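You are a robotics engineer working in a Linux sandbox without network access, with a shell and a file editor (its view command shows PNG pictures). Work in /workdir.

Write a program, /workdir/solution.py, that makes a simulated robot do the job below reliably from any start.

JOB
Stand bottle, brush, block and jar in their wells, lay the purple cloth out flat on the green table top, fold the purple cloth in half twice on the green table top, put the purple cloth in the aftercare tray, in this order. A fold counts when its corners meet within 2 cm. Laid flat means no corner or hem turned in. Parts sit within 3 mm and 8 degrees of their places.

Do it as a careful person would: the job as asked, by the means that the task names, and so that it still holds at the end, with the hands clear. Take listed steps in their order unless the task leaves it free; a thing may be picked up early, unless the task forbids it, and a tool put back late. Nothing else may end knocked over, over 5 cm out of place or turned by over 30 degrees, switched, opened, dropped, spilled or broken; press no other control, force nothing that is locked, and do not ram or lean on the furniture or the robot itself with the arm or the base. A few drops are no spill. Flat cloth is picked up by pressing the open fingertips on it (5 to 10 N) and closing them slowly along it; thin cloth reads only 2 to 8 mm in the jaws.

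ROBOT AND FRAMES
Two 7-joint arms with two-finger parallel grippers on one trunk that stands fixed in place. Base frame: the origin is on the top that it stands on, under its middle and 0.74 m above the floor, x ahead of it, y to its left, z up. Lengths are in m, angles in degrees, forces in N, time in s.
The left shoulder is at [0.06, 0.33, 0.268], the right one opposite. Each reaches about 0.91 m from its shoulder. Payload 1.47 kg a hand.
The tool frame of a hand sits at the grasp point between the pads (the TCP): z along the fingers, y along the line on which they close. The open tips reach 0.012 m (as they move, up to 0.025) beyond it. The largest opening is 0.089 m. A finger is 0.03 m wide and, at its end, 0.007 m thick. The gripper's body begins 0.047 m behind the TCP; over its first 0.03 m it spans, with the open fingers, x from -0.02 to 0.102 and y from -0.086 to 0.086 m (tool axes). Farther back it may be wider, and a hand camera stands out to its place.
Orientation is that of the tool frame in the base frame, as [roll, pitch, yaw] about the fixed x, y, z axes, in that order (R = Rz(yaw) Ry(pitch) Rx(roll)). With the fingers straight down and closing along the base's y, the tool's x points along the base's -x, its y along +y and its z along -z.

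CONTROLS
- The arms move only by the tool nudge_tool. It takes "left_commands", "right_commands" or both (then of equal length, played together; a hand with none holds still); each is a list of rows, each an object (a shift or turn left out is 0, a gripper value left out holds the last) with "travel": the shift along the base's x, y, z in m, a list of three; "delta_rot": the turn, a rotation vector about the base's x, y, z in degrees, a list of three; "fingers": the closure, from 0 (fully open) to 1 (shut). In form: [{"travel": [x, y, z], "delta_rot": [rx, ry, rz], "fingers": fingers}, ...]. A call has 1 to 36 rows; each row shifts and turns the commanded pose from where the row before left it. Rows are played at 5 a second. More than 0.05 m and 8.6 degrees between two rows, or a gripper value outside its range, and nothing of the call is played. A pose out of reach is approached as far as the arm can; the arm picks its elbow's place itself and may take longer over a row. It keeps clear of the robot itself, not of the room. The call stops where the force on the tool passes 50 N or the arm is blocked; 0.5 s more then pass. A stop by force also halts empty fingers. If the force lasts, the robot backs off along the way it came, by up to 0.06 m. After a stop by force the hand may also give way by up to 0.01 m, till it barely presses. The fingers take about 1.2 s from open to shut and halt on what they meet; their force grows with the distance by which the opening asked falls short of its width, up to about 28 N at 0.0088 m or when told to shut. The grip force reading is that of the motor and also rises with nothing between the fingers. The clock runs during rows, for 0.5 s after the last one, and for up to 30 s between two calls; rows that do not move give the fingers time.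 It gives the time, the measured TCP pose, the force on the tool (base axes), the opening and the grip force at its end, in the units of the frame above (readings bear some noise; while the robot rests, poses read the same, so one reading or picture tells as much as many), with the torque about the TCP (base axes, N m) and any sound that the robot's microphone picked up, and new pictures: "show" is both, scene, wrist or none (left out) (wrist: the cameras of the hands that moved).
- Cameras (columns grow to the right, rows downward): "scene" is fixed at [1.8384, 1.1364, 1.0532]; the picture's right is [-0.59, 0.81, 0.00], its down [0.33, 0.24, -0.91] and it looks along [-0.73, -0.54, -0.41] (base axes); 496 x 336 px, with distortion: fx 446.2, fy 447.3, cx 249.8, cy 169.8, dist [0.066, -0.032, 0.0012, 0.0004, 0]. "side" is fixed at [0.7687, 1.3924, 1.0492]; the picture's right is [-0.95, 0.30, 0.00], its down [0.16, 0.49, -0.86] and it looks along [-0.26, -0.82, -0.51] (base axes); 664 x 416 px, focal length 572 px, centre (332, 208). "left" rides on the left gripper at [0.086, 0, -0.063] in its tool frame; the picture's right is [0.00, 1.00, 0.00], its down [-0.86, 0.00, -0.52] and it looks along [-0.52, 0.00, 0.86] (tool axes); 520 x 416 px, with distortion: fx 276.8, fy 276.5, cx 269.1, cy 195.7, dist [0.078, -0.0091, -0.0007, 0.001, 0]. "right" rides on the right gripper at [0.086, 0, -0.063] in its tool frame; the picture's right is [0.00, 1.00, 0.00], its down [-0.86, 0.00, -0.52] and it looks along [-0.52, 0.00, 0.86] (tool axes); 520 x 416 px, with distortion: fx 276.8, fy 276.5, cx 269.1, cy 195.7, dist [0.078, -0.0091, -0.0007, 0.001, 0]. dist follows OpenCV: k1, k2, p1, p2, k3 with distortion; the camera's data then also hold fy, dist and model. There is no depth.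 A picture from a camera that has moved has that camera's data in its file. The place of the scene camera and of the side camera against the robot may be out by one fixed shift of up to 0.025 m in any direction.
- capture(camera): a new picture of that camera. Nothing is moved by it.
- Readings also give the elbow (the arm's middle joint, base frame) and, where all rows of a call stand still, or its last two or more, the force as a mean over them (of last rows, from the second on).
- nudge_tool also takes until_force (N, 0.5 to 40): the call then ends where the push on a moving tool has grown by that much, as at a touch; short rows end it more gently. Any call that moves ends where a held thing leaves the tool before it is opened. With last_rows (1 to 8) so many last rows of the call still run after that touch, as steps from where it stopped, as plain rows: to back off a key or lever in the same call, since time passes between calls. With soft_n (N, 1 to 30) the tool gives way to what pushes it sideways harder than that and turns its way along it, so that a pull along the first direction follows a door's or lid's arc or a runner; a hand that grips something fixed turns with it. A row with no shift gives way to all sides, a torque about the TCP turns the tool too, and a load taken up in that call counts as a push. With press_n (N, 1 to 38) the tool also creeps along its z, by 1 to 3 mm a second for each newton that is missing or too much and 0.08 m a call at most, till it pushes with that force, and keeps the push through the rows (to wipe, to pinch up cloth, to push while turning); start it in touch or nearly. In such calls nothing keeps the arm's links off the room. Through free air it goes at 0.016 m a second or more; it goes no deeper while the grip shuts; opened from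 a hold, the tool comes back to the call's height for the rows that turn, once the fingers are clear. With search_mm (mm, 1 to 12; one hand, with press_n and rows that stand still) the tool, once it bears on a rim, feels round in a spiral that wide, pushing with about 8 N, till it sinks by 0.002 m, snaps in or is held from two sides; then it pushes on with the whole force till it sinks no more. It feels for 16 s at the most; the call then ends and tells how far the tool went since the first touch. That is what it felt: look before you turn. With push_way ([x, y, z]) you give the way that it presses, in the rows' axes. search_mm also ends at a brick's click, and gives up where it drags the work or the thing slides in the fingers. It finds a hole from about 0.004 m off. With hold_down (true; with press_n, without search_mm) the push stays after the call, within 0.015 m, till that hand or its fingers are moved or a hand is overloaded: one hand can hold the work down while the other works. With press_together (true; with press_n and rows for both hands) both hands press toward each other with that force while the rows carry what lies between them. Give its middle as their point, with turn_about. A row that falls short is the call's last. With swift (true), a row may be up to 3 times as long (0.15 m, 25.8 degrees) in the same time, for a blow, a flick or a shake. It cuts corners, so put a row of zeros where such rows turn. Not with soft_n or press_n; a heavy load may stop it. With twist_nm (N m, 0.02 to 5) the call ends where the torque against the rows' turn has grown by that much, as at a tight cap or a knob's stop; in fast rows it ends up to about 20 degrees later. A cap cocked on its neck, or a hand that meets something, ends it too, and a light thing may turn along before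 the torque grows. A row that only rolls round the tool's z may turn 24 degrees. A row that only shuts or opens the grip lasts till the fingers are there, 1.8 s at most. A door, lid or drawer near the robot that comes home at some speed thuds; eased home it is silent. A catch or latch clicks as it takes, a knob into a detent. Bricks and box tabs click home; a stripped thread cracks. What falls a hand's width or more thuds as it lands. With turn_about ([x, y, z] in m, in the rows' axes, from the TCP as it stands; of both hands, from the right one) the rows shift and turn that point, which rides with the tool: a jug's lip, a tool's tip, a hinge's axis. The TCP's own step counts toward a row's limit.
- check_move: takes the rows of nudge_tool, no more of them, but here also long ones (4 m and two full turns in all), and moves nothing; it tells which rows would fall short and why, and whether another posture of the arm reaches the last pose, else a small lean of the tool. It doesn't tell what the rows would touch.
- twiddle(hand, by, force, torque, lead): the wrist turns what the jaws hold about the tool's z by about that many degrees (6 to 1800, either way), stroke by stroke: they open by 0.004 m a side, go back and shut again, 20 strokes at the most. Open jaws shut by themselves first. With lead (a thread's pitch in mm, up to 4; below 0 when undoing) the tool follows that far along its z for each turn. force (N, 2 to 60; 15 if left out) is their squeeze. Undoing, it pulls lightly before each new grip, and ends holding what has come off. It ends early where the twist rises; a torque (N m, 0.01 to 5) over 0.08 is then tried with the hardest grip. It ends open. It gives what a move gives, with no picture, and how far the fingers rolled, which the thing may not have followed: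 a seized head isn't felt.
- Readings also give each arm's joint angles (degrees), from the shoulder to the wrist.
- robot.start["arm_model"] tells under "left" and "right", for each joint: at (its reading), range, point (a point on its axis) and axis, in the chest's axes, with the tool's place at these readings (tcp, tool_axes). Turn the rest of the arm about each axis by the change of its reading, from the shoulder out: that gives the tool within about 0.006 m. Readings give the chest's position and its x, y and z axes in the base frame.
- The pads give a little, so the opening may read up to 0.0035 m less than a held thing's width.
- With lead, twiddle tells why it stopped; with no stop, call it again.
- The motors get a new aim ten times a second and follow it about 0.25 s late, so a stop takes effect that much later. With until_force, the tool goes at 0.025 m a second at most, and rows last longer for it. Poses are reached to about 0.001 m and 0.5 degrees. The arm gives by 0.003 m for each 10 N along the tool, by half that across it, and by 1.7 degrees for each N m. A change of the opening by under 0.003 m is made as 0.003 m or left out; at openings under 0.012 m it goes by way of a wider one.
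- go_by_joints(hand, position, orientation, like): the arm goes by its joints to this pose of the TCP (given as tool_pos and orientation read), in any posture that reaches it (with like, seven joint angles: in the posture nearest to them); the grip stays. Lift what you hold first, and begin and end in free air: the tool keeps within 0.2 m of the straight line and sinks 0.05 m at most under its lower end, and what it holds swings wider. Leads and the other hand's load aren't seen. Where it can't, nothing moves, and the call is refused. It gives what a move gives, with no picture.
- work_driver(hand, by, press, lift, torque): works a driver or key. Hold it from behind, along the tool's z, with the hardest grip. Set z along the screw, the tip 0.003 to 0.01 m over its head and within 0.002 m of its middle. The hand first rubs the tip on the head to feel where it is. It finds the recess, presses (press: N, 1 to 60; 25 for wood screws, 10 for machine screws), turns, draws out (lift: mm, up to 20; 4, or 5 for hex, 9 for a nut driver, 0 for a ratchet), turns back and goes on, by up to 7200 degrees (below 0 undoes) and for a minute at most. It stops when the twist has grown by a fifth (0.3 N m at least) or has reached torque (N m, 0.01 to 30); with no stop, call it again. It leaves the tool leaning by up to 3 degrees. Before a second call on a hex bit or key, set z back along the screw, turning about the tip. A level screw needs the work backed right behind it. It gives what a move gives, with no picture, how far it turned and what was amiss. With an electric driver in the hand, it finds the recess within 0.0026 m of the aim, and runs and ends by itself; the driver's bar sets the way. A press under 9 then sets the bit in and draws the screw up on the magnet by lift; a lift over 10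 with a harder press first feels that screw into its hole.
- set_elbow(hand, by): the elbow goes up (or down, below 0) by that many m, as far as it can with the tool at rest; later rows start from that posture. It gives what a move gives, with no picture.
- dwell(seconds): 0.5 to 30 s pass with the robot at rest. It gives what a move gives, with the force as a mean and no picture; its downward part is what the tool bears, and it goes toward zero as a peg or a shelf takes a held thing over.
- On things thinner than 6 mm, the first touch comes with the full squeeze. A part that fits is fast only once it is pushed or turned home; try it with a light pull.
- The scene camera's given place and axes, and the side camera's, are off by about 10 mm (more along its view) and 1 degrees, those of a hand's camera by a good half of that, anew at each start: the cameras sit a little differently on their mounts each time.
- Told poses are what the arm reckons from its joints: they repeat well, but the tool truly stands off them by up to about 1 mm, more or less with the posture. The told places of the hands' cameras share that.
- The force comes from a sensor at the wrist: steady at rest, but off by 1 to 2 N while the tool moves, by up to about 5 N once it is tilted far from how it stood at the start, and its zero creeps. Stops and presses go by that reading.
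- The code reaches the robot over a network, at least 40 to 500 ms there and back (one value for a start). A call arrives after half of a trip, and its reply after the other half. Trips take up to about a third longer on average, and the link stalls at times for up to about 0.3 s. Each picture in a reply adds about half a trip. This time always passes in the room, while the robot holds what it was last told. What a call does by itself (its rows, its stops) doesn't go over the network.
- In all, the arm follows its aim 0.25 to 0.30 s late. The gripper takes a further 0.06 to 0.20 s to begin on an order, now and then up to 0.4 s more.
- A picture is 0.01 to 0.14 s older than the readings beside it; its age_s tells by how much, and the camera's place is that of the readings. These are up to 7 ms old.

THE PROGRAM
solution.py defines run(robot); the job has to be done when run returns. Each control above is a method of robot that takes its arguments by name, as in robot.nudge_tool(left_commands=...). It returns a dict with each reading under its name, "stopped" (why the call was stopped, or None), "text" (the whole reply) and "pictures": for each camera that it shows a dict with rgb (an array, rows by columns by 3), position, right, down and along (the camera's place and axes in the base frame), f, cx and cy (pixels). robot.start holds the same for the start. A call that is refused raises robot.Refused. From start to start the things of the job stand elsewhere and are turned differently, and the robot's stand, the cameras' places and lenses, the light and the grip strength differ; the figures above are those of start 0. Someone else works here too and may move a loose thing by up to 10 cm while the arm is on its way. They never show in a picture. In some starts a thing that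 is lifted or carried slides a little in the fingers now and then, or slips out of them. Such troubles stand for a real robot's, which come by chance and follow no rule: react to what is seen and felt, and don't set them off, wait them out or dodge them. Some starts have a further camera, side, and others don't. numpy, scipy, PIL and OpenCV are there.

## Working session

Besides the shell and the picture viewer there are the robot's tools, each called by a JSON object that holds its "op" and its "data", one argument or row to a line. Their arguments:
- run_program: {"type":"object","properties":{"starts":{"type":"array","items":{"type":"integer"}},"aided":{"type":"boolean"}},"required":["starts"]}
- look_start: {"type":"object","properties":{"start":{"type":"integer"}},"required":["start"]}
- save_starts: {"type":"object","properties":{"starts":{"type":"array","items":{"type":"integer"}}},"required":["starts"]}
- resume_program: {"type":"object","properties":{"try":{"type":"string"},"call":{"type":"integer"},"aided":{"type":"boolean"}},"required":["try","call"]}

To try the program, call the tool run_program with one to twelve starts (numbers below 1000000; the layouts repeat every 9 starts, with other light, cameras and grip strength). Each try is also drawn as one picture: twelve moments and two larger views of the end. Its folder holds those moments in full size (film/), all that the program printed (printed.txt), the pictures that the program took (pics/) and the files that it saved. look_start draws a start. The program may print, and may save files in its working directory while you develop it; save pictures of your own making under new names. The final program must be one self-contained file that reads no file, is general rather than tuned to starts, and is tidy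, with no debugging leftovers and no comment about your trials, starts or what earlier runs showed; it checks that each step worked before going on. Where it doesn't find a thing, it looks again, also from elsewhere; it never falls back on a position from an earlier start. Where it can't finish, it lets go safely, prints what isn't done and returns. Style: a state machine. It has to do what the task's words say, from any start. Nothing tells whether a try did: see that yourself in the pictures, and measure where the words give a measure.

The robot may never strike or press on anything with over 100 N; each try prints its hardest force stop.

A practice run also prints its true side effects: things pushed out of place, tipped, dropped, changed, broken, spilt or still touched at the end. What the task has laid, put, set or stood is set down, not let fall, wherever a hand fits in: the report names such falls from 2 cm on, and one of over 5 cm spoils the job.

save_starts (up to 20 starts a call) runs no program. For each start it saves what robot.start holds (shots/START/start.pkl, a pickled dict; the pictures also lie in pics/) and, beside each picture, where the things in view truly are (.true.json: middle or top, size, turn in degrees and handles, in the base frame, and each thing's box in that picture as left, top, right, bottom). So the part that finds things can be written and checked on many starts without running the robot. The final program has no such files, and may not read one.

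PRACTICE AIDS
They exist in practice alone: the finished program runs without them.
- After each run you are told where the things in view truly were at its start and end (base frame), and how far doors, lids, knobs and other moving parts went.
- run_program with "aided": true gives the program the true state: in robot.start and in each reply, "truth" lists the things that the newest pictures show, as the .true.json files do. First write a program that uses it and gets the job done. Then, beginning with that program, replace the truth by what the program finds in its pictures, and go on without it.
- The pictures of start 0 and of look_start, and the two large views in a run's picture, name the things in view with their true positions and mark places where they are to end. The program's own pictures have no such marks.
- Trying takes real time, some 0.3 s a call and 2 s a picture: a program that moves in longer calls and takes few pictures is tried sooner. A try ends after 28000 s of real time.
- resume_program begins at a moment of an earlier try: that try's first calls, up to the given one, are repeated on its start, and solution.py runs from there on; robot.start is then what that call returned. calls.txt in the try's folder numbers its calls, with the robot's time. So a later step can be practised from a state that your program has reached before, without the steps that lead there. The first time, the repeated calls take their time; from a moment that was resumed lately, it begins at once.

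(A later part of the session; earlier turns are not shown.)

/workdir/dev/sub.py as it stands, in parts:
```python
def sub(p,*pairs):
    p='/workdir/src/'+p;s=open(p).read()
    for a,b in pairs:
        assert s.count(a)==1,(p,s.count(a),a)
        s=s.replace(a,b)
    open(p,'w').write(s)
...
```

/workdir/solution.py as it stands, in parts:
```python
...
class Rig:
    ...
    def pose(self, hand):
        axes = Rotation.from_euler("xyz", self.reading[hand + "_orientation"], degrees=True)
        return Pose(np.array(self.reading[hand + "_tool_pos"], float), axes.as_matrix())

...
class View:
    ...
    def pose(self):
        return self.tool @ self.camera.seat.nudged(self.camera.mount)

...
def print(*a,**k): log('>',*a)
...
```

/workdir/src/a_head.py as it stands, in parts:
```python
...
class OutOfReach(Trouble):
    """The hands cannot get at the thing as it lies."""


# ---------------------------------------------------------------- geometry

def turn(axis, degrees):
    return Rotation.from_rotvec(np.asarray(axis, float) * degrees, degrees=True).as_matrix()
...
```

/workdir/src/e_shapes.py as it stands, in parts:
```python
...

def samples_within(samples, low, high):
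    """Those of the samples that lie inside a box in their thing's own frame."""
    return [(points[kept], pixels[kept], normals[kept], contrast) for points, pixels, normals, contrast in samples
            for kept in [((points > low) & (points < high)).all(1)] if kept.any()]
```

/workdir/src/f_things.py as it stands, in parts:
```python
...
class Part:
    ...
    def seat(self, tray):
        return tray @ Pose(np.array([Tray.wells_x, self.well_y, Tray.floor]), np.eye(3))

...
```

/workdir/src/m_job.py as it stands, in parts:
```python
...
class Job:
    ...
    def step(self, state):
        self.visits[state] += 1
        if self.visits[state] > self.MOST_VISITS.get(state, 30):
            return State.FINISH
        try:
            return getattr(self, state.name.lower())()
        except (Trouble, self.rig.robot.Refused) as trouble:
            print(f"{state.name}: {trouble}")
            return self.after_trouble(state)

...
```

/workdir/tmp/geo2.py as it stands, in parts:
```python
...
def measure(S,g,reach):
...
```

{"op": "run_program", "data": {
  "starts": [147,120,152,133,156,165],
  "aided": true
}}

```text
start 147: the program ran to its end; ended at 272 s after 118 calls; force stops 0; side effects: none; picture: runs/115_start147/film.png
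truly, at the start (base frame, m): aftercare tray middle [0.369, -0.384, 0.014], turned 89.0 degrees; chain wash bottle middle [0.346, -0.155, 0.04], turned 124.0 degrees; chain brush middle [0.2, -0.131, 0.038], turned 78.0 degrees; buffing block middle [0.333, -0.235, 0.03], turned 71.0 degrees; polish jar middle [0.481, -0.157, 0.021], turned 67.0 degrees; purple cloth middle [0.341, 0.231, 0.015], its own corners [[0.459, 0.183, 0.006], [0.465, 0.319, 0.023], [0.198, 0.301, 0.006], [0.205, 0.143, 0.007]], 60% lying open; green table top top [0.185, -0.072, 0.0], turned -90.0 degrees; aftercare tray top [0.401, -0.384, 0.004], turned -91.0 degrees; wooden tray middle [0.303, 0.222, 0.009], turned 91.0 degrees
truly, at the end (base frame, m): aftercare tray middle [0.369, -0.384, 0.014], turned 89.0 degrees; chain wash bottle middle [0.276, -0.45, 0.044], turned 121.0 degrees; chain brush middle [0.277, -0.408, 0.042], turned 32.0 degrees; buffing block middle [0.278, -0.37, 0.034], turned 90.0 degrees; polish jar middle [0.279, -0.321, 0.025], turned 67.0 degrees; purple cloth middle [0.341, 0.231, 0.015], its own corners [[0.459, 0.183, 0.006], [0.465, 0.319, 0.023], [0.198, 0.301, 0.006], [0.205, 0.143, 0.007]], 60% lying open; green table top top [0.185, -0.072, 0.0], turned -90.0 degrees; aftercare tray top [0.401, -0.385, 0.004], turned -91.0 degrees; wooden tray middle [0.303, 0.222, 0.009], turned 91.0 degrees; battery pack middle [0.27, 0.468, 0.025], turned 90.0 degrees; red lead middle [0.385, 0.538, 0.003]; lens stand middle [0.269, 0.57, 0.055], turned 90.0 degrees

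start 120: the program ran to its end; ended at 221 s after 88 calls; force stops 0; side effects: none; picture: runs/115_start120/film.png
truly, at the start (base frame, m): aftercare tray middle [0.369, -0.384, 0.014], turned 89.0 degrees; chain wash bottle middle [0.346, -0.156, 0.04], turned 124.0 degrees; chain brush middle [0.2, -0.131, 0.038], turned 78.0 degrees; buffing block middle [0.333, -0.235, 0.03], turned 71.0 degrees; polish jar middle [0.481, -0.157, 0.021], turned 67.0 degrees; purple cloth middle [0.341, 0.231, 0.015], its own corners [[0.459, 0.182, 0.006], [0.465, 0.319, 0.023], [0.198, 0.301, 0.006], [0.205, 0.143, 0.007]], 60% lying open; green table top top [0.185, -0.073, 0.0], turned -90.0 degrees; aftercare tray top [0.401, -0.384, 0.004], turned -91.0 degrees; wooden tray middle [0.303, 0.222, 0.009], turned 91.0 degrees
truly, at the end (base frame, m): aftercare tray middle [0.369, -0.384, 0.014], turned 89.0 degrees; chain wash bottle middle [0.276, -0.451, 0.044], turned 125.0 degrees; chain brush middle [0.276, -0.408, 0.042], turned 33.0 degrees; buffing block middle [0.277, -0.371, 0.034], turned 89.0 degrees; polish jar middle [0.279, -0.321, 0.025], turned 67.0 degrees; purple cloth middle [0.341, 0.231, 0.015], its own corners [[0.459, 0.182, 0.006], [0.465, 0.319, 0.023], [0.198, 0.301, 0.006], [0.205, 0.143, 0.007]], 60% lying open; green table top top [0.185, -0.073, 0.0], turned -90.0 degrees; aftercare tray top [0.401, -0.384, 0.004], turned -91.0 degrees; wooden tray middle [0.303, 0.222, 0.009], turned 91.0 degrees; battery pack middle [0.27, 0.468, 0.025], turned 90.0 degrees; red lead middle [0.385, 0.538, 0.003]; lens stand middle [0.269, 0.57, 0.055], turned 90.0 degrees

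start 152: the program ran to its end; ended at 220 s after 91 calls; force stops 0; side effects: none; picture: runs/115_start152/film.png
truly, at the start (base frame, m): aftercare tray middle [0.301, -0.399, 0.014], turned 85.0 degrees; chain wash bottle middle [0.176, -0.23, 0.04], turned 62.0 degrees; chain brush middle [0.257, -0.221, 0.038], turned 96.0 degrees; buffing block middle [0.328, -0.251, 0.03], turned 90.0 degrees; polish jar middle [0.472, -0.19, 0.021], turned 129.0 degrees; purple cloth middle [0.341, 0.238, 0.01], its own corners [[0.447, 0.18, 0.001], [0.468, 0.328, 0.003], [0.196, 0.3, 0.001], [0.207, 0.143, 0.007]], 61% lying open; green table top top [0.185, -0.072, 0.0], turned -90.0 degrees; aftercare tray top [0.333, -0.401, 0.004], turned -95.0 degrees; wooden tray middle [0.272, 0.119, 0.009], turned 103.0 degrees
truly, at the end (base frame, m): aftercare tray middle [0.304, -0.398, 0.014], turned 85.0 degrees; chain wash bottle middle [0.206, -0.457, 0.044], turned 62.0 degrees; chain brush middle [0.209, -0.415, 0.042], turned 50.0 degrees; buffing block middle [0.213, -0.377, 0.034], turned 85.0 degrees; polish jar middle [0.217, -0.329, 0.025], turned 128.0 degrees; purple cloth middle [0.341, 0.238, 0.01], its own corners [[0.447, 0.18, 0.001], [0.468, 0.328, 0.003], [0.196, 0.3, 0.001], [0.207, 0.143, 0.007]], 61% lying open; green table top top [0.185, -0.072, 0.0], turned -90.0 degrees; aftercare tray top [0.335, -0.401, 0.004], turned -95.0 degrees; wooden tray middle [0.272, 0.119, 0.009], turned 103.0 degrees; battery pack middle [0.27, 0.468, 0.025], turned 90.0 degrees; red lead middle [0.385, 0.538, 0.003]; lens stand middle [0.269, 0.57, 0.055], turned 90.0 degrees

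start 133: the program ran to its end; ended at 179 s after 94 calls; force stops 0; side effects: none; picture: runs/115_start133/film.png
truly, at the start (base frame, m): aftercare tray middle [0.372, -0.402, 0.014], turned 93.0 degrees; chain wash bottle middle [0.273, -0.257, 0.04], turned 66.0 degrees; chain brush middle [0.23, -0.166, 0.038], turned 57.0 degrees; buffing block middle [0.356, -0.131, 0.03], turned 54.0 degrees; polish jar middle [0.493, -0.118, 0.021], turned 116.0 degrees; purple cloth middle [0.341, 0.233, 0.011], its own corners [[0.443, 0.186, 0.003], [0.467, 0.328, 0.003], [0.196, 0.299, 0.001], [0.204, 0.145, 0.007]], 61% lying open; green table top top [0.185, -0.072, 0.0], turned -90.0 degrees; aftercare tray top [0.404, -0.4, 0.004], turned -87.0 degrees; wooden tray middle [0.262, 0.129, 0.009], turned 84.0 degrees
truly, at the end (base frame, m): aftercare tray middle [0.372, -0.402, 0.014], turned 93.0 degrees; chain wash bottle middle [0.283, -0.474, 0.044], turned 66.0 degrees; chain brush middle [0.282, -0.432, 0.042], turned 12.0 degrees; buffing block middle [0.28, -0.395, 0.034], turned 93.0 degrees; polish jar middle [0.277, -0.345, 0.025], turned 115.0 degrees; purple cloth middle [0.341, 0.233, 0.011], its own corners [[0.443, 0.186, 0.003], [0.467, 0.328, 0.003], [0.196, 0.299, 0.001], [0.204, 0.145, 0.007]], 61% lying open; green table top top [0.185, -0.072, 0.0], turned -90.0 degrees; aftercare tray top [0.404, -0.401, 0.004], turned -87.0 degrees; wooden tray middle [0.262, 0.129, 0.009], turned 84.0 degrees; battery pack middle [0.27, 0.468, 0.025], turned 90.0 degrees; red lead middle [0.385, 0.538, 0.003]; lens stand middle [0.269, 0.57, 0.055], turned 90.0 degrees

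start 156: the program ran to its end; ended at 215 s after 87 calls; force stops 0; side effects: none; picture: runs/115_start156/film.png
truly, at the start (base frame, m): aftercare tray middle [0.369, -0.384, 0.014], turned 89.0 degrees; chain wash bottle middle [0.346, -0.156, 0.04], turned 124.0 degrees; chain brush middle [0.2, -0.131, 0.038], turned 78.0 degrees; buffing block middle [0.333, -0.235, 0.03], turned 71.0 degrees; polish jar middle [0.481, -0.157, 0.021], turned 67.0 degrees; purple cloth middle [0.341, 0.231, 0.015], its own corners [[0.459, 0.182, 0.006], [0.465, 0.319, 0.023], [0.198, 0.301, 0.006], [0.205, 0.143, 0.007]], 60% lying open; green table top top [0.185, -0.073, 0.0], turned -90.0 degrees; aftercare tray top [0.401, -0.384, 0.004], turned -91.0 degrees; wooden tray middle [0.303, 0.222, 0.009], turned 91.0 degrees
truly, at the end (base frame, m): aftercare tray middle [0.37, -0.384, 0.014], turned 89.0 degrees; chain wash bottle middle [0.276, -0.45, 0.044], turned 124.0 degrees; chain brush middle [0.277, -0.408, 0.042], turned 34.0 degrees; buffing block middle [0.278, -0.371, 0.034], turned 89.0 degrees; polish jar middle [0.279, -0.321, 0.025], turned 66.0 degrees; purple cloth middle [0.341, 0.231, 0.015], its own corners [[0.459, 0.182, 0.006], [0.465, 0.319, 0.023], [0.198, 0.301, 0.006], [0.205, 0.143, 0.007]], 60% lying open; green table top top [0.185, -0.073, 0.0], turned -90.0 degrees; aftercare tray top [0.402, -0.385, 0.004], turned -91.0 degrees; wooden tray middle [0.303, 0.222, 0.009], turned 91.0 degrees; battery pack middle [0.27, 0.468, 0.025], turned 90.0 degrees; red lead middle [0.385, 0.538, 0.003]; lens stand middle [0.269, 0.57, 0.055], turned 90.0 degrees

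start 165: the program ran to its end; ended at 236 s after 106 calls; force stops 0; side effects: none; picture: runs/115_start165/film.png
truly, at the start (base frame, m): aftercare tray middle [0.369, -0.384, 0.014], turned 89.0 degrees; chain wash bottle middle [0.346, -0.155, 0.04], turned 124.0 degrees; chain brush middle [0.2, -0.131, 0.038], turned 78.0 degrees; buffing block middle [0.333, -0.235, 0.03], turned 71.0 degrees; polish jar middle [0.481, -0.157, 0.021], turned 67.0 degrees; purple cloth middle [0.341, 0.231, 0.015], its own corners [[0.459, 0.183, 0.006], [0.465, 0.319, 0.023], [0.198, 0.301, 0.006], [0.205, 0.143, 0.007]], 60% lying open; green table top top [0.185, -0.072, 0.0], turned -90.0 degrees; aftercare tray top [0.401, -0.384, 0.004], turned -91.0 degrees; wooden tray middle [0.303, 0.222, 0.009], turned 91.0 degrees
truly, at the end (base frame, m): aftercare tray middle [0.369, -0.386, 0.014], turned 88.0 degrees; chain wash bottle middle [0.274, -0.45, 0.044], turned 123.0 degrees; chain brush middle [0.275, -0.407, 0.042], turned 32.0 degrees; buffing block middle [0.277, -0.37, 0.034], turned 87.0 degrees; polish jar middle [0.279, -0.322, 0.025], turned 73.0 degrees; purple cloth middle [0.341, 0.231, 0.015], its own corners [[0.459, 0.183, 0.006], [0.465, 0.319, 0.023], [0.198, 0.301, 0.006], [0.205, 0.143, 0.007]], 60% lying open; green table top top [0.185, -0.072, 0.0], turned -90.0 degrees; aftercare tray top [0.401, -0.387, 0.004], turned -92.0 degrees; wooden tray middle [0.303, 0.222, 0.009], turned 91.0 degrees; battery pack middle [0.27, 0.468, 0.025], turned 90.0 degrees; red lead middle [0.385, 0.538, 0.003]; lens stand middle [0.269, 0.57, 0.055], turned 90.0 degrees
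```

```bash
cd /workdir; python3 dev/sum.py 115; python3 dev/seat.py 115; grep -H "> slide" runs/115_*/log.txt | awk -F'[][]' '{split($2,a," "); if (a[3]>0.004||a[3]<-0.004) print}'
```

```text
115_start120 L3 Srgsrgsrgsrgsf.
115_start133 L7 Srgsrgsrgsrgsf.
115_start147 L3 SrgXfrgdfrgsrgsrgsrgsf.
      1 x CARRY_PART: stopped in row 6 (right hand): the held thing left the tool; the commanded pose is now
115_start152 L8 Sfrgsrgsrgsrgsf.
115_start156 L3 Srgsrgsrgsrgsf.
115_start165 L3 SrgsrgsrgsrgXfrgsf.
      1 x GRIP_PART: the fingers did not close on the jar
120  bot(0.2,0.0) bru(0.4,0.9)S blo(-0.3,0.1) jar(0.1,-0.5) [0.9 0.7 0.6 0.9]
133  bot(-0.1,-0.4) bru(-0.7,1.3) blo(-0.0,0.3) jar(-0.5,-0.6) [0.8 0.6 0.5 0.4]
147  bot(0.1,-1.1) bru(0.0,1.6)S blo(-0.2,0.1) jar(-0.8,-1.1) [0.2 0.6 0.9 0.9]
152  bot(-0.6,0.2) bru(-0.0,1.7)S blo(0.1,-3.3)S jar(-0.7,-0.7)S[CHECK_PAR [3, 1]] [0.6 1.2 1.1 0.8]
156  bot(0.2,-0.3) bru(0.4,1.2)S blo(0.5,0.3) jar(-0.0,-0.4) [0.8 0.7 0.6 0.1]
165  bot(0.5,-0.5) bru(0.3,0.8)S blo(-0.2,-0.4) jar(-0.2,-0.6)S [0.8 1.5 0.9 0.7]
bottle 6 mean [0.05, -0.35] sd [0.34, 0.41] search 0
brush 6 mean [0.07, 1.25] sd [0.38, 0.33] search 5
block 6 mean [-0.02, -0.48] sd [0.27, 1.28] search 1
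jar 6 mean [-0.35, -0.65] sd [0.34, 0.22] search 2
```

```bash
cd /workdir; cat dev/build.py; python3 dev/build.py; wc solution.py; grep -n "print(" solution.py; grep -n "#" solution.py | grep -v "# ------"; awk 'length>120' solution.py; cat src/b_arm.py src/d_view.py
```

```text
import sys,glob,re
s='\n\n\n'.join(open(f).read().strip('\n') for f in sorted(glob.glob('/workdir/src/*.py')))
if len(sys.argv)==1: s=re.sub(r"^ *print\('.*\n",'',s+'\n',flags=re.M)
for f in sys.argv[1:]: s+='\n\n'+open(f).read()
open('/workdir/solution.py','w').write(s.rstrip()+'\n')
  2410  14399 121486 solution.py
2017:            print(f"{state.name}: {trouble}")
2041:        print("Not done: " + ", ".join(undone) + "." if undone else "The job is done.")
21:# The fixed room.
29:# The gripper.
140:# The things on the table to the left, and the sign that stands at its back.
704:# Colours, as bits so that they can be joined, and their log(R/G), log(B/G) against the table's.
1084:    stance = 0.176  # from its middle to where it bears on the table
1480:# Its outline in a picture, where the corners look rounded: flat, folded once and folded twice.
1487:    outline: np.ndarray  # on the table, counterclockwise, 2 mm a point
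1488:    cut: np.ndarray  # the points where it runs out of sight
1607:MOST_SHIFT = 0.04  # of the wooden tray, to make room
1608:FOLD_SKEW = 0.5  # lets the lower layer reach farther, by what the outside of the second fold takes up
        return convincing and min(match, fit.support) > 0.4 and (np.abs(fit.pose.p - seat.p) < (0.005, 0.005, 0.011)).all()
# ---------------------------------------------------------------- the arms' shape and joints

# The things on the table to the left, and the sign that stands at its back.
NEXT_TABLE = (Box(Pose(np.array([0.2, 0.9, 0.0]), np.eye(3)), (0.8, 1.0, 0.12)),
              Box(Pose(np.array([-0.1, 1.0, 0.0]), np.eye(3)), (0.3, 1.0, 0.34)))


def tip_reach(opening):
    """How far the fingertips stand beyond the TCP; the linkage swings on an arc."""
    return np.sqrt(0.0547 ** 2 - (opening / 2 - 0.0095) ** 2) - 0.030


def block_points(xs, ys, zs):
    return np.array(list(itertools.product(xs, ys, zs)), float)


def finger_points(opening):
    """Points on the fingers, in the tool frame."""
    half, tip = opening / 2, tip_reach(opening)
    across = np.linspace(-0.015, 0.015, 5)
    one = np.vstack([
        block_points(across, (half, half + 0.007), (tip,)),
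        block_points(across, (half, half + 0.014), tip - np.array([0.01, 0.02, 0.03, 0.04]))])
    return np.vstack([one, one * (1, -1, 1)])


def housing_points(opening):
    """Points on the knuckles, the gripper's body and its camera, in the tool frame."""
    half, tip = opening / 2, tip_reach(opening)
    knuckle = np.linspace((0, half + 0.018, tip - 0.045), (0, 0.056 + 0.7 * half, tip - 0.075), 4)
    knuckles = [(knuckle + (x, 0, 0)) * (1, side, 1) for x in (-0.01, 0.01) for side in (-1, 1)]
    return np.vstack(knuckles + [
        block_points((-0.027, 0, 0.027), np.linspace(-0.052, 0.052, 6), (-0.047,)),
        block_points((-0.035, 0.035), (-0.05, 0, 0.05), (-0.09, -0.14)),
        block_points((-0.058,), (-0.018, 0, 0.018), (-0.08, -0.125)),
        block_points((0.075, 0.093), (-0.02, 0, 0.02), (-0.055,)),
        block_points((0.11,), (-0.02, 0, 0.02), (-0.08,))])


def hand_clearance(poses, opening, obstacles):
    """The least gap between the hand at these poses and the obstacles, table and side wall."""
    fingers = np.vstack([pose.apply(finger_points(opening)) for pose in poses])
    housing = np.vstack([pose.apply(housing_points(opening)) for pose in poses])
    points = np.vstack([fingers, housing])
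    gaps = [housing[:, 2].min(), points[:, 1].min() - SIDE_WALL_Y]
    return min(gaps + [box.distance(points).min() for box in obstacles])


class Arm:
    """Forward and inverse kinematics and clearances; all methods take batches of postures."""

    RADII = np.array([0.07, 0.07, 0.07, 0.08, 0.05, 0.055, 0.05, 0.05, 0.055, 0.045, 0.045, 0.045,
                      0.055, 0.045, 0.03, 0.02, 0.02, 0.025])
    HAND_BALLS = np.array([[0, 0, -0.11], [0, 0, -0.05], [0.09, 0, -0.075],
                           [0, 0.055, -0.055], [0, -0.055, -0.055], [0, 0, 0]])
    FOREARM = 6

    def __init__(self, model, chest):
        self.rest = np.array(model["at"], float)
        self.range = np.array(model["range"], float)
        self.points = chest.apply(model["point"])
        self.axes = unit(np.array(model["axis"], float) @ chest.R.T)
        tool = Rotation.from_matrix(np.array(model["tool_axes"], float).T).as_matrix()
        self.tool = chest @ Pose(np.array(model["tcp"], float), tool)
        self.cross = np.array([np.cross(np.eye(3), axis) for axis in self.axes])
        self.shoulder = self.points[0]

    def forward(self, q):
        """TCP positions, tool axes, and each joint's point and axis."""
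        angles = np.radians(q - self.rest)[..., None, None]
        R, t = np.tile(np.eye(3), (len(q), 1, 1)), np.zeros((len(q), 3))
        points, axes = [], []
        for i, K in enumerate(self.cross):
            points.append(R @ self.points[i] + t)
            axes.append(R @ self.axes[i])
            R = R @ (np.eye(3) + np.sin(angles[:, i]) * K + (1 - np.cos(angles[:, i])) * (K @ K))
            t = points[-1] - R @ self.points[i]
        return R @ self.tool.p + t, R @ self.tool.R, np.stack(points, 1), np.stack(axes, 1)

    def step(self, q, goal):
        """The least joint motion toward the goal, and how far off the goal was."""
        p, R, points, axes = self.forward(q)
        twist = Rotation.from_matrix(goal.R @ R.transpose(0, 2, 1)).as_rotvec()
        error = np.concatenate([goal.p - p, twist], 1)
        J = np.concatenate([np.cross(axes, p[:, None] - points), axes], 2)
        gram = J.transpose(0, 2, 1) @ J + 1e-5 * np.eye(6)
        dq = np.degrees(J @ np.linalg.solve(gram, error[..., None]))[..., 0]
        dq *= np.minimum(1, 25 / np.maximum(np.abs(dq).max(1, keepdims=True), 1e-9))
        return q + dq, np.linalg.norm(error, axis=1)

    def follow(self, q, poses):
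        """The postures that the controller passes along the poses, and which paths hold."""
        path, held = [q], np.ones(len(q), bool)
        for pose in poses:
            for _ in range(3):
                q, error = self.step(q, pose)
            held &= (error < 0.002) & (np.abs(q - path[-1]).max(1) < 25)
            path.append(q)
        return np.stack(path, 1), held

    def postures(self, goal, count=120):
        """A spread of postures that reach the goal, with the wrist bent either way."""
        low, high = np.array([[-120, -70, -120, 60, -170, -90, -170],
                              [120, 70, 120, 175, 170, 120, 170]])
        q = np.random.default_rng(0).uniform(low, high, (count, 7))
        for _ in range(40):
            q, error = self.step(q, goal)
        q = wrap(q[error < 1e-4] - self.range.mean(1)) + self.range.mean(1)
        return q[(self.slack(q) > 0) & (np.abs(q[:, 5]) > 10)]

    def agility(self, q):
        """The Jacobian's least singular value; near zero the joints must race to follow."""
        p, _, points, axes = self.forward(q)
        J = np.concatenate([np.cross(axes, p[:, None] - points), 0.3 * axes], 2)
        return np.sqrt(np.abs(np.linalg.eigvalsh(J.transpose(0, 2, 1) @ J)[:, 0]))

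    def slack(self, q):
        return np.minimum(q - self.range[:, 0], self.range[:, 1] - q).min(-1)

    def balls(self, q):
        """Centres of the balls (radii in RADII) that cover the arm from shoulder to fingertips."""
        p, R, points, axes = self.forward(q)
        shoulder, upper, elbow, wrist, flange = (points[:, i] for i in (0, 2, 3, 4, 6))
        reach = np.sum((wrist - elbow) * axes[:, 4], 1, keepdims=True) * axes[:, 4]
        arm = [shoulder, (shoulder + upper) / 2, (upper + elbow) / 2, elbow, elbow - 0.075 * axes[:, 3],
               wrist - 0.8 * reach, wrist - 0.5 * reach, wrist - 0.25 * reach, wrist,
               wrist + 0.05 * axes[:, 5], flange - 0.07 * R[:, :, 2], flange]
        hand = p[:, None] + self.HAND_BALLS @ R.transpose(0, 2, 1)
        return np.concatenate([np.stack(arm, 1), hand], 1)

    def gap(self, q, other=None):
        """The least gap to walls, mast, the next table's things, own column and the other arm's balls.

        The hand's own gap to the side wall and to things on the table is left to hand_clearance.
        """
        c, r = self.balls(q), self.RADII
        links = slice(0, len(r) - len(self.HAND_BALLS))
        far = slice(self.FOREARM + 1, None)
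        own = c[:, far] - self.shoulder
        gaps = [c[..., 0] - r - BACK_WALL_X,
                c[:, links, 1] - r[links] - SIDE_WALL_Y,
                c[:, links, 2] - r[links] - 0.055,
                np.linalg.norm(c[..., :2], axis=-1) - r - MAST_RADIUS + 0.03,
                np.linalg.norm(own, axis=-1) - r[far] - r[0],
                np.linalg.norm(np.where(UP, np.maximum(own, 0), own), axis=-1) - r[far] - COLUMN_RADIUS]
        gaps += [box.distance(c) - r for box in NEXT_TABLE]
        if other is not None:
            gaps.append((np.linalg.norm(c[:, :, None] - other, axis=-1) - r[:, None] - r).min(2))
        return np.concatenate(gaps, 1).min(1)

    def margin(self, q, other=None):
        """The gap, or less where a joint nears its end or would race; 5 degrees count as 1 cm."""
        flat = q.reshape(-1, 7)
        degrees = np.min([self.slack(flat), 90 - np.abs(flat[:, 1]), flat[:, 3] - 25], 0)
        least = np.min([self.gap(flat, other), 0.002 * degrees, 0.7 * (self.agility(flat) - 0.015)], 0)
        return least.reshape(q.shape[:-1])

    def air(self, q, other):
        """The gap, for postures in which the hand is to be above everything on the table."""
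        p, R = self.forward(q)[:2]
        hand = p[:, None] + housing_points(MAX_OPENING)[::3] @ R.transpose(0, 2, 1)
        tips = p[:, None] + finger_points(MAX_OPENING)[::5] @ R.transpose(0, 2, 1)
        lowest = np.concatenate([hand, tips], 1).min(1)
        return np.min([self.gap(q, other), lowest[:, 2] - 0.105, lowest[:, 1] - SIDE_WALL_Y - 0.005], 0)

    def route(self, start, goal, other, rng, direct=True):
        """Postures between which straight joint motions lead through free air to the goal, if any."""
        ends = self.air(np.array([start, goal]), other)

        def free(a, b):
            a, b = np.broadcast_arrays(np.atleast_2d(a), np.atleast_2d(b))
            good = np.ones(len(a), bool)
            for count in (4, int(np.abs(b - a).max(initial=0) / 5) + 2):
                q = np.linspace(a[good], b[good], count + 2)[1:-1].reshape(-1, 7)
                if len(q):
                    needed = np.min([room - 0.003 + 4e-4 * np.abs(q - end).max(1)
                                     for room, end in zip(ends, (start, goal))], 0)
                    good[good] = (self.air(q, other) > np.minimum(needed, 0.018)).reshape(count, -1).all(0)
            return good

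        if direct and free(start, goal)[0]:
            return [goal]
        from_start, to_goal = [[start]], [[goal]]
        for spread in (15, 25, 35, 45, 45, 45):
            q = start + rng.uniform(size=(1500, 7)) * (goal - start) + rng.normal(0, spread, (1500, 7))
            q = q[(self.slack(q) > 3) & (self.air(q, other) > 0.02)][:150]
            for tree in (from_start, to_goal):
                tips = np.array([branch[-1] for branch in tree])
                nearest = np.linalg.norm(q[:, None] - tips, axis=-1).argmin(1)
                for parents in (0 * nearest, nearest):
                    tree += [tree[parents[i]] + [q[i]] for i in np.flatnonzero(free(tips[parents], q))]
            routes = [a + b[-2::-1] for a in from_start for b in to_goal if np.array_equal(a[-1], b[-1])]
            if routes:
                return min(routes, key=lambda r: np.linalg.norm(np.diff(r, axis=0), axis=1).sum())[1:]
        return []

    def hops(self, a, b):
        """A straight joint motion, cut into pieces in which the tool hardly strays or dips."""
        p = self.forward(np.linspace(a, b, 15))[0]
        stray = np.linalg.norm(p - np.linspace(p[0], p[-1], 15), axis=1).max()
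        if stray < 0.12 and p[:, 2].min() > min(p[0, 2], p[-1, 2]) - 0.02:
            return [b]
        return self.hops(a, (a + b) / 2) + self.hops((a + b) / 2, b)


# ---------------------------------------------------------------- pictures

# Colours, as bits so that they can be joined, and their log(R/G), log(B/G) against the table's.
TABLE, PALE, DARK, PURPLE, PINK, WOOD, GOLD, TEAL, BLUE, HIDDEN = (1 << k for k in range(10))
GREY = PALE | DARK
TINTS = ((TABLE, (0.0, 0.0)), (TABLE, (-0.1, -0.04)), (PALE, (0.15, 0.04)), (PALE, (0.13, 0.16)),
         (PURPLE, (0.38, 0.47)), (PINK, (0.54, 0.2)), (WOOD, (0.39, -0.27)), (WOOD, (0.6, -0.55)),
         (GOLD, (0.2, -0.4)), (GOLD, (0.35, -0.9)), (TEAL, (-0.45, 0.15)), (BLUE, (0.0, 0.27)))


class Camera:
    """A hand's camera: its told seat in the tool frame, the correction to it, and the table's tint."""

    def __init__(self, picture, tool):
        axes = np.array([picture["right"], picture["down"], picture["along"]], float).T
        told = Pose(np.array(picture["position"], float), Rotation.from_matrix(axes).as_matrix())
        self.seat = tool.inverse() @ told
        self.mount = np.zeros(6)
        self.tint = None

    def over(self, point, height, yaw, tilt=31.0):
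        """The hand pose that shows the point clear of the fingers, from `height` above the table."""
        R = hand_axes(yaw, tilt)
        along = R @ self.seat.R @ (0, -0.17, 1)
        return Pose(at_height(point, 0) + along * height / along[2] - R @ self.seat.p, R)


class View:
    """A hand camera's picture, with a colour label for each pixel."""

    def __init__(self, picture, camera, tool, opening):
        self.rgb = np.asarray(picture["rgb"])
        self.camera, self.tool, self.opening = camera, tool, opening
        self.focal = np.array([picture["f"], picture.get("fy", picture["f"])], float)
        self.centre = np.array([picture["cx"], picture["cy"]], float)
        self.lens = np.array(picture.get("dist", [0.0] * 5), float)
        self.smooth = cv2.GaussianBlur(self.rgb.astype(np.float32), (0, 0), 0.8)
        self.tint, self.colour, fingers = self.colours()
        self.labels = np.where(fingers, HIDDEN, self.colour)

    @property
    def pose(self):
        return self.tool @ self.camera.seat.nudged(self.camera.mount)

    def project(self, points):
        local = self.pose.local(points)
        depth = np.maximum(local[..., 2], 1e-3)
        x, y = np.clip(local[..., 0] / depth, -9, 9), np.clip(local[..., 1] / depth, -9, 9)
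        k1, k2, p1, p2, k3 = self.lens
        r2 = x * x + y * y
        near = np.minimum(r2, 2.0)
        gain = 1 + near * (k1 + near * (k2 + near * k3))
        bent = np.stack([x * gain + 2 * p1 * x * y + p2 * (r2 + 2 * x * x),
                         y * gain + p1 * (r2 + 2 * y * y) + 2 * p2 * x * y], -1)
        return bent * self.focal + self.centre

    def on_plane(self, pixels, z):
        """Where the rays through these pixels meet the level plane at height z."""
        matrix = np.array([[self.focal[0], 0, self.centre[0]], [0, self.focal[1], self.centre[1]], UP])
        flat = cv2.undistortPoints(np.asarray(pixels, float).reshape(-1, 1, 2), matrix, self.lens)[:, 0]
        rays = np.c_[flat, np.ones(len(flat))] @ self.pose.R.T
        return self.pose.p + rays * ((z - self.pose.p[2]) / np.minimum(rays[:, 2], -1e-3))[:, None]

    def label_at(self, pixels):
        column, row = np.round(pixels[..., 0]).astype(int), np.round(pixels[..., 1]).astype(int)
        height, width = self.labels.shape
        inside = (column >= 0) & (column < width) & (row >= 0) & (row < height)
        return np.where(inside, self.labels[row.clip(0, height - 1), column.clip(0, width - 1)], HIDDEN)

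    def without(self, bodies):
        """This view with the convex bodies, each given by points, counted as hiding what is behind."""
        hidden = np.zeros(self.labels.shape, np.uint8)
        for points in bodies:
            points = points[self.pose.local(points)[:, 2] > 0.01]
            if len(points):
                cv2.fillConvexPoly(hidden, cv2.convexHull(self.project(points).astype(np.int32)), 1)
        view = copy.copy(self)
        view.labels = np.where(cv2.dilate(hidden, np.ones((5, 5))) > 0, HIDDEN, self.labels)
        return view

    def between_fingers(self):
        """This view for a thing in the hand, which the fingers do not hide."""
        view = copy.copy(self)
        view.labels = self.colour
        return view

    def colours(self):
        logs = np.log(self.smooth + 6)
        tint, light = logs[..., (0, 2)] - logs[..., 1:2], logs[..., 1]
        if self.camera.tint is None:
            self.camera.tint = self.table_tint(tint, light)
        tint = tint - self.camera.tint
        nearest = np.argmin([((tint - typical) ** 2).sum(-1) for _, typical in TINTS], 0)
        labels = np.array([label for label, _ in TINTS])[nearest]
        labels[(labels == TABLE) & (self.smooth[..., 0] > 246)] = PALE
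        glared = (tint > (0.22, 0.14)).all(-1) & (tint[..., 1] < 0.28) & (logs[..., 0] > light + 0.1)
        labels[(labels == PALE) & glared] = PINK
        lit = (labels == TABLE) & (light > np.median(light) - 0.6)
        usual = np.median(light[lit]) if lit.mean() > 0.02 else np.median(light)
        slate = np.linalg.norm(tint - (0.13, 0.16), axis=-1) < 0.07
        labels[(labels == PALE) & (light < usual - np.where(slate, 0.35, 0.7))] = DARK
        labels[(labels & (PINK | PURPLE) > 0) & (light < usual - 0.9) & (tint.sum(-1) < 0.65)] = DARK
        return tint, labels, self.fingers(light < usual - 1.0)

    def table_tint(self, tint, light):
        """The greenest common tint among the bright pixels that show the table's plane."""
        grid = block_points(np.linspace(*TABLE_X, 70), np.linspace(*TABLE_Y, 90), (0,))
        column, row = np.round(self.project(grid)).astype(int).T
        seen = (column >= 0) & (column < light.shape[1]) & (row >= 0) & (row < light.shape[0])
        samples = tint[row[seen], column[seen]][light[row[seen], column[seen]] > np.median(light) - 0.3]
        usual = np.median(samples[samples[:, 0] <= np.percentile(samples[:, 0], 25)], 0)
        for reach in (0.1, 0.07, 0.07):
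            usual = np.median(samples[np.linalg.norm(samples - usual, axis=1) < reach], 0)
        return usual

    def fingers(self, black):
        """The pixels that the hand's own fingers hide."""
        half, tip = self.opening / 2, tip_reach(self.opening)
        zone = np.zeros(black.shape, np.uint8)
        for side in (-1, 1):
            pad = block_points((-0.016, 0.016), (half, half + 0.009), (tip,))
            root = block_points((-0.016, 0.016), (half, half + 0.035), (tip - 0.04, tip - 0.07))
            corners = self.project(self.tool.apply(np.vstack([pad, root]) * (1, side, 1)))
            cv2.fillConvexPoly(zone, cv2.convexHull(corners.astype(np.int32)), 1)
        core = cv2.erode(zone, np.ones((25, 25))) > 0
        rim = (cv2.dilate(zone, np.ones((31, 31))) > 0) & black
        return cv2.dilate((core | rim).astype(np.uint8), np.ones((7, 7))) > 0
```

```bash
cd /workdir; cat > tmp/e.py <<'EOF'
exec(open('/workdir/dev/sub.py').read())
sub('l_scene.py',("""        return convincing and min(match, fit.support) > 0.4 and (np.abs(fit.pose.p - seat.p) < (0.005, 0.005, 0.011)).all()
""","""        in_place = (np.abs(fit.pose.p - seat.p) < (0.005, 0.005, 0.011)).all()
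        return convincing and in_place and min(match, fit.support) > 0.4
"""))
sub('m_job.py',("""        except (Trouble, self.rig.robot.Refused) as trouble:
""","""        except (Trouble, self.rig.robot.Refused, *UNMEASURABLE) as trouble:
"""))
sub('a_head.py',('''    """The hands cannot get at the thing as it lies."""
''','''    """The hands cannot get at the thing as it lies."""


# What measuring raises when a picture holds too little to measure.
UNMEASURABLE = (ValueError, IndexError, cv2.error)
'''))
sub('e_shapes.py',("\n\n\n\ndef samples_within","\n\n\ndef samples_within"))
EOF
python3 tmp/e.py; python3 dev/build.py; python3 - <<'EOF'
import ast,re,builtins,collections
s=open('/workdir/solution.py').read();t=ast.parse(s)
names=collections.Counter(n.id for n in ast.walk(t) if isinstance(n,ast.Name) and isinstance(n.ctx,ast.Load))+collections.Counter(n.attr for n in ast.walk(t) if isinstance(n,ast.Attribute) and isinstance(n.ctx,ast.Load))
states={n.targets[0].id.lower() for c in t.body if isinstance(c,ast.ClassDef) and c.name=='State' for n in c.body}
for n in ast.walk(t):
    if isinstance(n,(ast.FunctionDef,ast.ClassDef)) and not names[n.name] and n.name not in states and not n.name.startswith('__'): print('unused def',n.name)
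    if isinstance(n,ast.Name) and isinstance(n.ctx,ast.Store) and not names[n.id] and n.id!='_': print('unused name',n.id,n.lineno)
    if isinstance(n,ast.Attribute) and isinstance(n.ctx,ast.Store) and not names[n.attr]: print('unused attr',n.attr,n.lineno)
    if isinstance(n,ast.FunctionDef):
        loads={m.id for m in ast.walk(n) if isinstance(m,ast.Name) and isinstance(m.ctx,ast.Load)}
        for m in ast.walk(n):
            if isinstance(m,ast.Name) and isinstance(m.ctx,ast.Store) and m.id not in loads and m.id!='_': print('unused local',n.name,m.id)
        for a in n.args.args:
            if a.arg not in loads and a.arg not in('self','cls'): print('unused arg',n.name,a.arg)
print(re.findall(r'\n{4,}',s),[l for l in s.split('\n') if l!=l.rstrip()], 'truth' in s, 'open(' in s)
EOF
sed -n 1,80p src/f_things.py; sed -n 156,217p src/f_things.py; cp solution.py tmp/final_v1.py
```

```text
[] [] False False
# ---------------------------------------------------------------- the things of the job

def rectangle(half_x, half_y, z):
    return block_points((-half_x, half_x), (-half_y, half_y), (z,))


def frame_points(half_x, half_y, z):
    """Points along the sides of a level rectangle."""
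    xs, ys = np.linspace(-half_x, half_x, 7), np.linspace(-half_y, half_y, 5)
    return np.vstack([block_points(xs, (-half_y, half_y), (z,)), block_points((-half_x, half_x), ys, (z,))])


def circle(radius, z, count):
    return np.array([radius * heading(angle) + z * UP for angle in np.arange(count) * 360 / count])


class WoodenTray:
    size = (0.33, 0.2, 0.018)
    floor = 0.006
    stance = 0.176  # from its middle to where it bears on the table
    body = np.vstack([rectangle(0.1647, 0.1, 0), rectangle(0.1652, 0.1005, 0.0163)])
    skin = Skin.of((frame_points(0.155, 0.09, 0.012), UP, WOOD), (frame_points(0.08, 0.04, floor), UP, WOOD),
                   (frame_points(0.178, 0.113, floor), UP, TABLE))

    @classmethod
    def outline(cls, view, pose):
        return visible_samples(view, pose, rim_of(view, pose, cls.body), (1, 0, -1), PURPLE)

    @classmethod
    def search(cls, views):
        around = block_points((-0.04, 0, 0.04), (-0.04, 0, 0.04), (0,))
        spots = (blobs(views, WOOD, cls.floor, 1)[:, None] + around).reshape(-1, 3)
        poses = poses_around(spots, cls.floor * UP, np.eye(3), range(0, 180, 15))
        return cls.skin.search(views, *poses, 0.02, covers=PURPLE)


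class Tray:
    """The aftercare tray; its x axis points from the wells to the cloth's compartment."""
    size = (0.258, 0.194, 0.028)
    floor, insert_top = 0.004, 0.0258
    wells_x, compartment_x = -0.092, 0.032
    body = np.vstack([rectangle(0.1255, 0.0935, 0), rectangle(0.1272, 0.0952, 0.003),
                      rectangle(0.1292, 0.0971, 0.0253), rectangle(0.128, 0.0959, 0.028)])
    skin = Skin.of((block_points((-0.119, -0.065), np.linspace(-0.085, 0.085, 9), (insert_top,)), UP, DARK),
                   (frame_points(0.075, 0.08, 0.016) + (0.04, 0, 0), UP, PALE),
                   (frame_points(0.14, 0.108, 0.014), UP, TABLE))

    @classmethod
    def outline(cls, view, pose):
        """The tray against the table, the dark insert against the tray, and the wells' mouths."""
        eye, (back, front), half = pose.local(view.pose.p), (cls.wells_x - 0.032, cls.wells_x + 0.032), 0.092
        rear, left, right = np.where([eye[0] < back, eye[1] > half, eye[1] < -half], 0.0272, cls.insert_top)
        foot = cls.floor if eye[0] > front else cls.insert_top
        insert = np.array([(back, -half, rear), (back, half, rear), (back, half, left), (front, half, left),
                           (front, half, foot), (front, -half, foot), (front, -half, right), (back, -half, right)])
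        covers = PURPLE | PINK | TEAL | GOLD | WOOD
        samples = (visible_samples(view, pose, rim_of(view, pose, cls.body), (1, -1, 0), covers)
                   + visible_samples(view, pose, insert, (-1, -1, -1), covers,
                                     inside=[rim_of(view, pose, rectangle(0.127, 0.095, 0.0272))]))
        for part in PARTS:
            mouth, bottom = (rim_of(view, pose, part.well + (cls.wells_x, part.well_y, z))
                             for z in (cls.insert_top, cls.floor))
            samples += visible_samples(view, pose, mouth, (1, 1, 1), covers, inside=[bottom])
            samples += visible_samples(view, pose, mouth, (-1, -1, -1), covers, outside=[bottom])
        return samples

    @classmethod
    def boxes(cls, pose):
        """The insert and the compartment's three outer walls."""
        walls = [((-0.0945, 0), (0.069, 0.194)), ((0.1265, 0), (0.005, 0.194)),
                 ((0, -0.0945), (0.258, 0.005)), ((0, 0.0945), (0.258, 0.005))]
        return [Box(pose @ Pose(at_height(at, 0), np.eye(3)), (*size, cls.size[2])) for at, size in walls]

    @classmethod
    def search(cls, views):
        anchor = np.array([cls.wells_x, 0, cls.insert_top])
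        poses = poses_around(blobs(views, DARK, cls.insert_top, 2), anchor, np.eye(3), range(0, 360, 10))
        return cls.skin.search(views, *poses, 0.015, covers=PURPLE)


        return Box(pose, self.size, self.size[0] / 2)

    def outline(self, view, pose):
        rims = [rim_of(view, pose, body) for body in self.bodies]
        return [line for k, rim in enumerate(rims)
                for line in visible_samples(view, pose, rim, None, outside=rims[:k] + rims[k + 1:])]


class Jar(RoundPart):
    """Seen from straight above it is just its lid, which may be white with glare."""

    def rests(self, lying):
        radius, height, shine = self.size[0] / 2, self.size[2], GOLD | WOOD | PALE
        lid = Skin.of((circle(0.8 * radius, height, 12), UP, shine), (circle(1.4 * radius, height, 12), UP, TABLE))
        return super().rests(lying) + ([] if lying else [(np.eye(3), (0,), shine, height * UP, lid)])


class Block(Part):
    """The buffing block: pink all round, but for its two broad grey faces."""
    round = False

    def __init__(self, name, **rest):
        xs, ys, zs = (-0.01, 0, 0.01), (-0.004, 0.004), (0.01, 0.03, 0.05)
        ends = [(block_points(xs, ys, (z,)), side * UP, PINK) for z, side in ((0.06, 1), (0, -1))]
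        sides = [(block_points((0.015 * side,), ys, zs), (side, 0, 0), PINK) for side in (-1, 1)]
        faces = [(block_points(xs, (0.008 * side,), zs), (0, side, 0), GREY | TABLE) for side in (-1, 1)]
        super().__init__(name, (0.03, 0.016, 0.06), Skin.of(*ends, *sides, *faces),
                         rectangle(0.016, 0.009, 0), **rest)

    def rests(self, lying):
        if not lying:
            return super().rests(lying)
        face, round_it = (frame_points(0.015 + d, 0.03 + d, 0.008)[:, (0, 2, 1)] + 0.03 * UP for d in (-0.004, 0.006))
        flat = Skin.of((face, (0, 1, 0), PALE), (round_it, (0, 1, 0), TABLE | PINK | DARK))
        return [(turn((0, 1, 0), -90), range(0, 180, 15), PINK, np.array([0.015, 0, 0.03]), self.skin),
                (turn((1, 0, 0), 90), range(0, 180, 15), PALE | PINK, np.array([0, 0.008, 0.03]), flat),
                (turn((1, 0, 0), 90), range(0, 360, 15), PINK, np.array([0.015, 0, 0.03]), self.skin)]

    def box(self, pose):
        return Box(pose, self.size)

    def outline(self, view, pose):
        eye, xs, zs = pose.local(view.pose.p), (-0.0148, 0.0148), (0.0005, 0.0582)
        body = block_points(xs, (-0.008, 0.008), zs)
        pink = [rim_of(view, pose, body[body[:, axis] == end]) for axis, ends in ((0, xs), (2, zs))
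                for end, side in zip(ends, (-1, 1)) if side * (eye[axis] - end) > 0.02]
        lines = visible_samples(view, pose, rim_of(view, pose, body), None, outside=pink)
        return lines + [line for k, rim in enumerate(pink) for line in
                        visible_samples(view, pose, rim, (1, -1, 0), outside=pink[:k] + pink[k + 1:])]


@dataclass(frozen=True, eq=False)
class Portion:
    """A thing of which only the outline inside a box, in its own frame, is to count."""
    thing: object
    low: tuple = (-1, -1, -1)
    high: tuple = (1, 1, 1)

    def outline(self, view, pose):
        return samples_within(self.thing.outline(view, pose), self.low, self.high)
```

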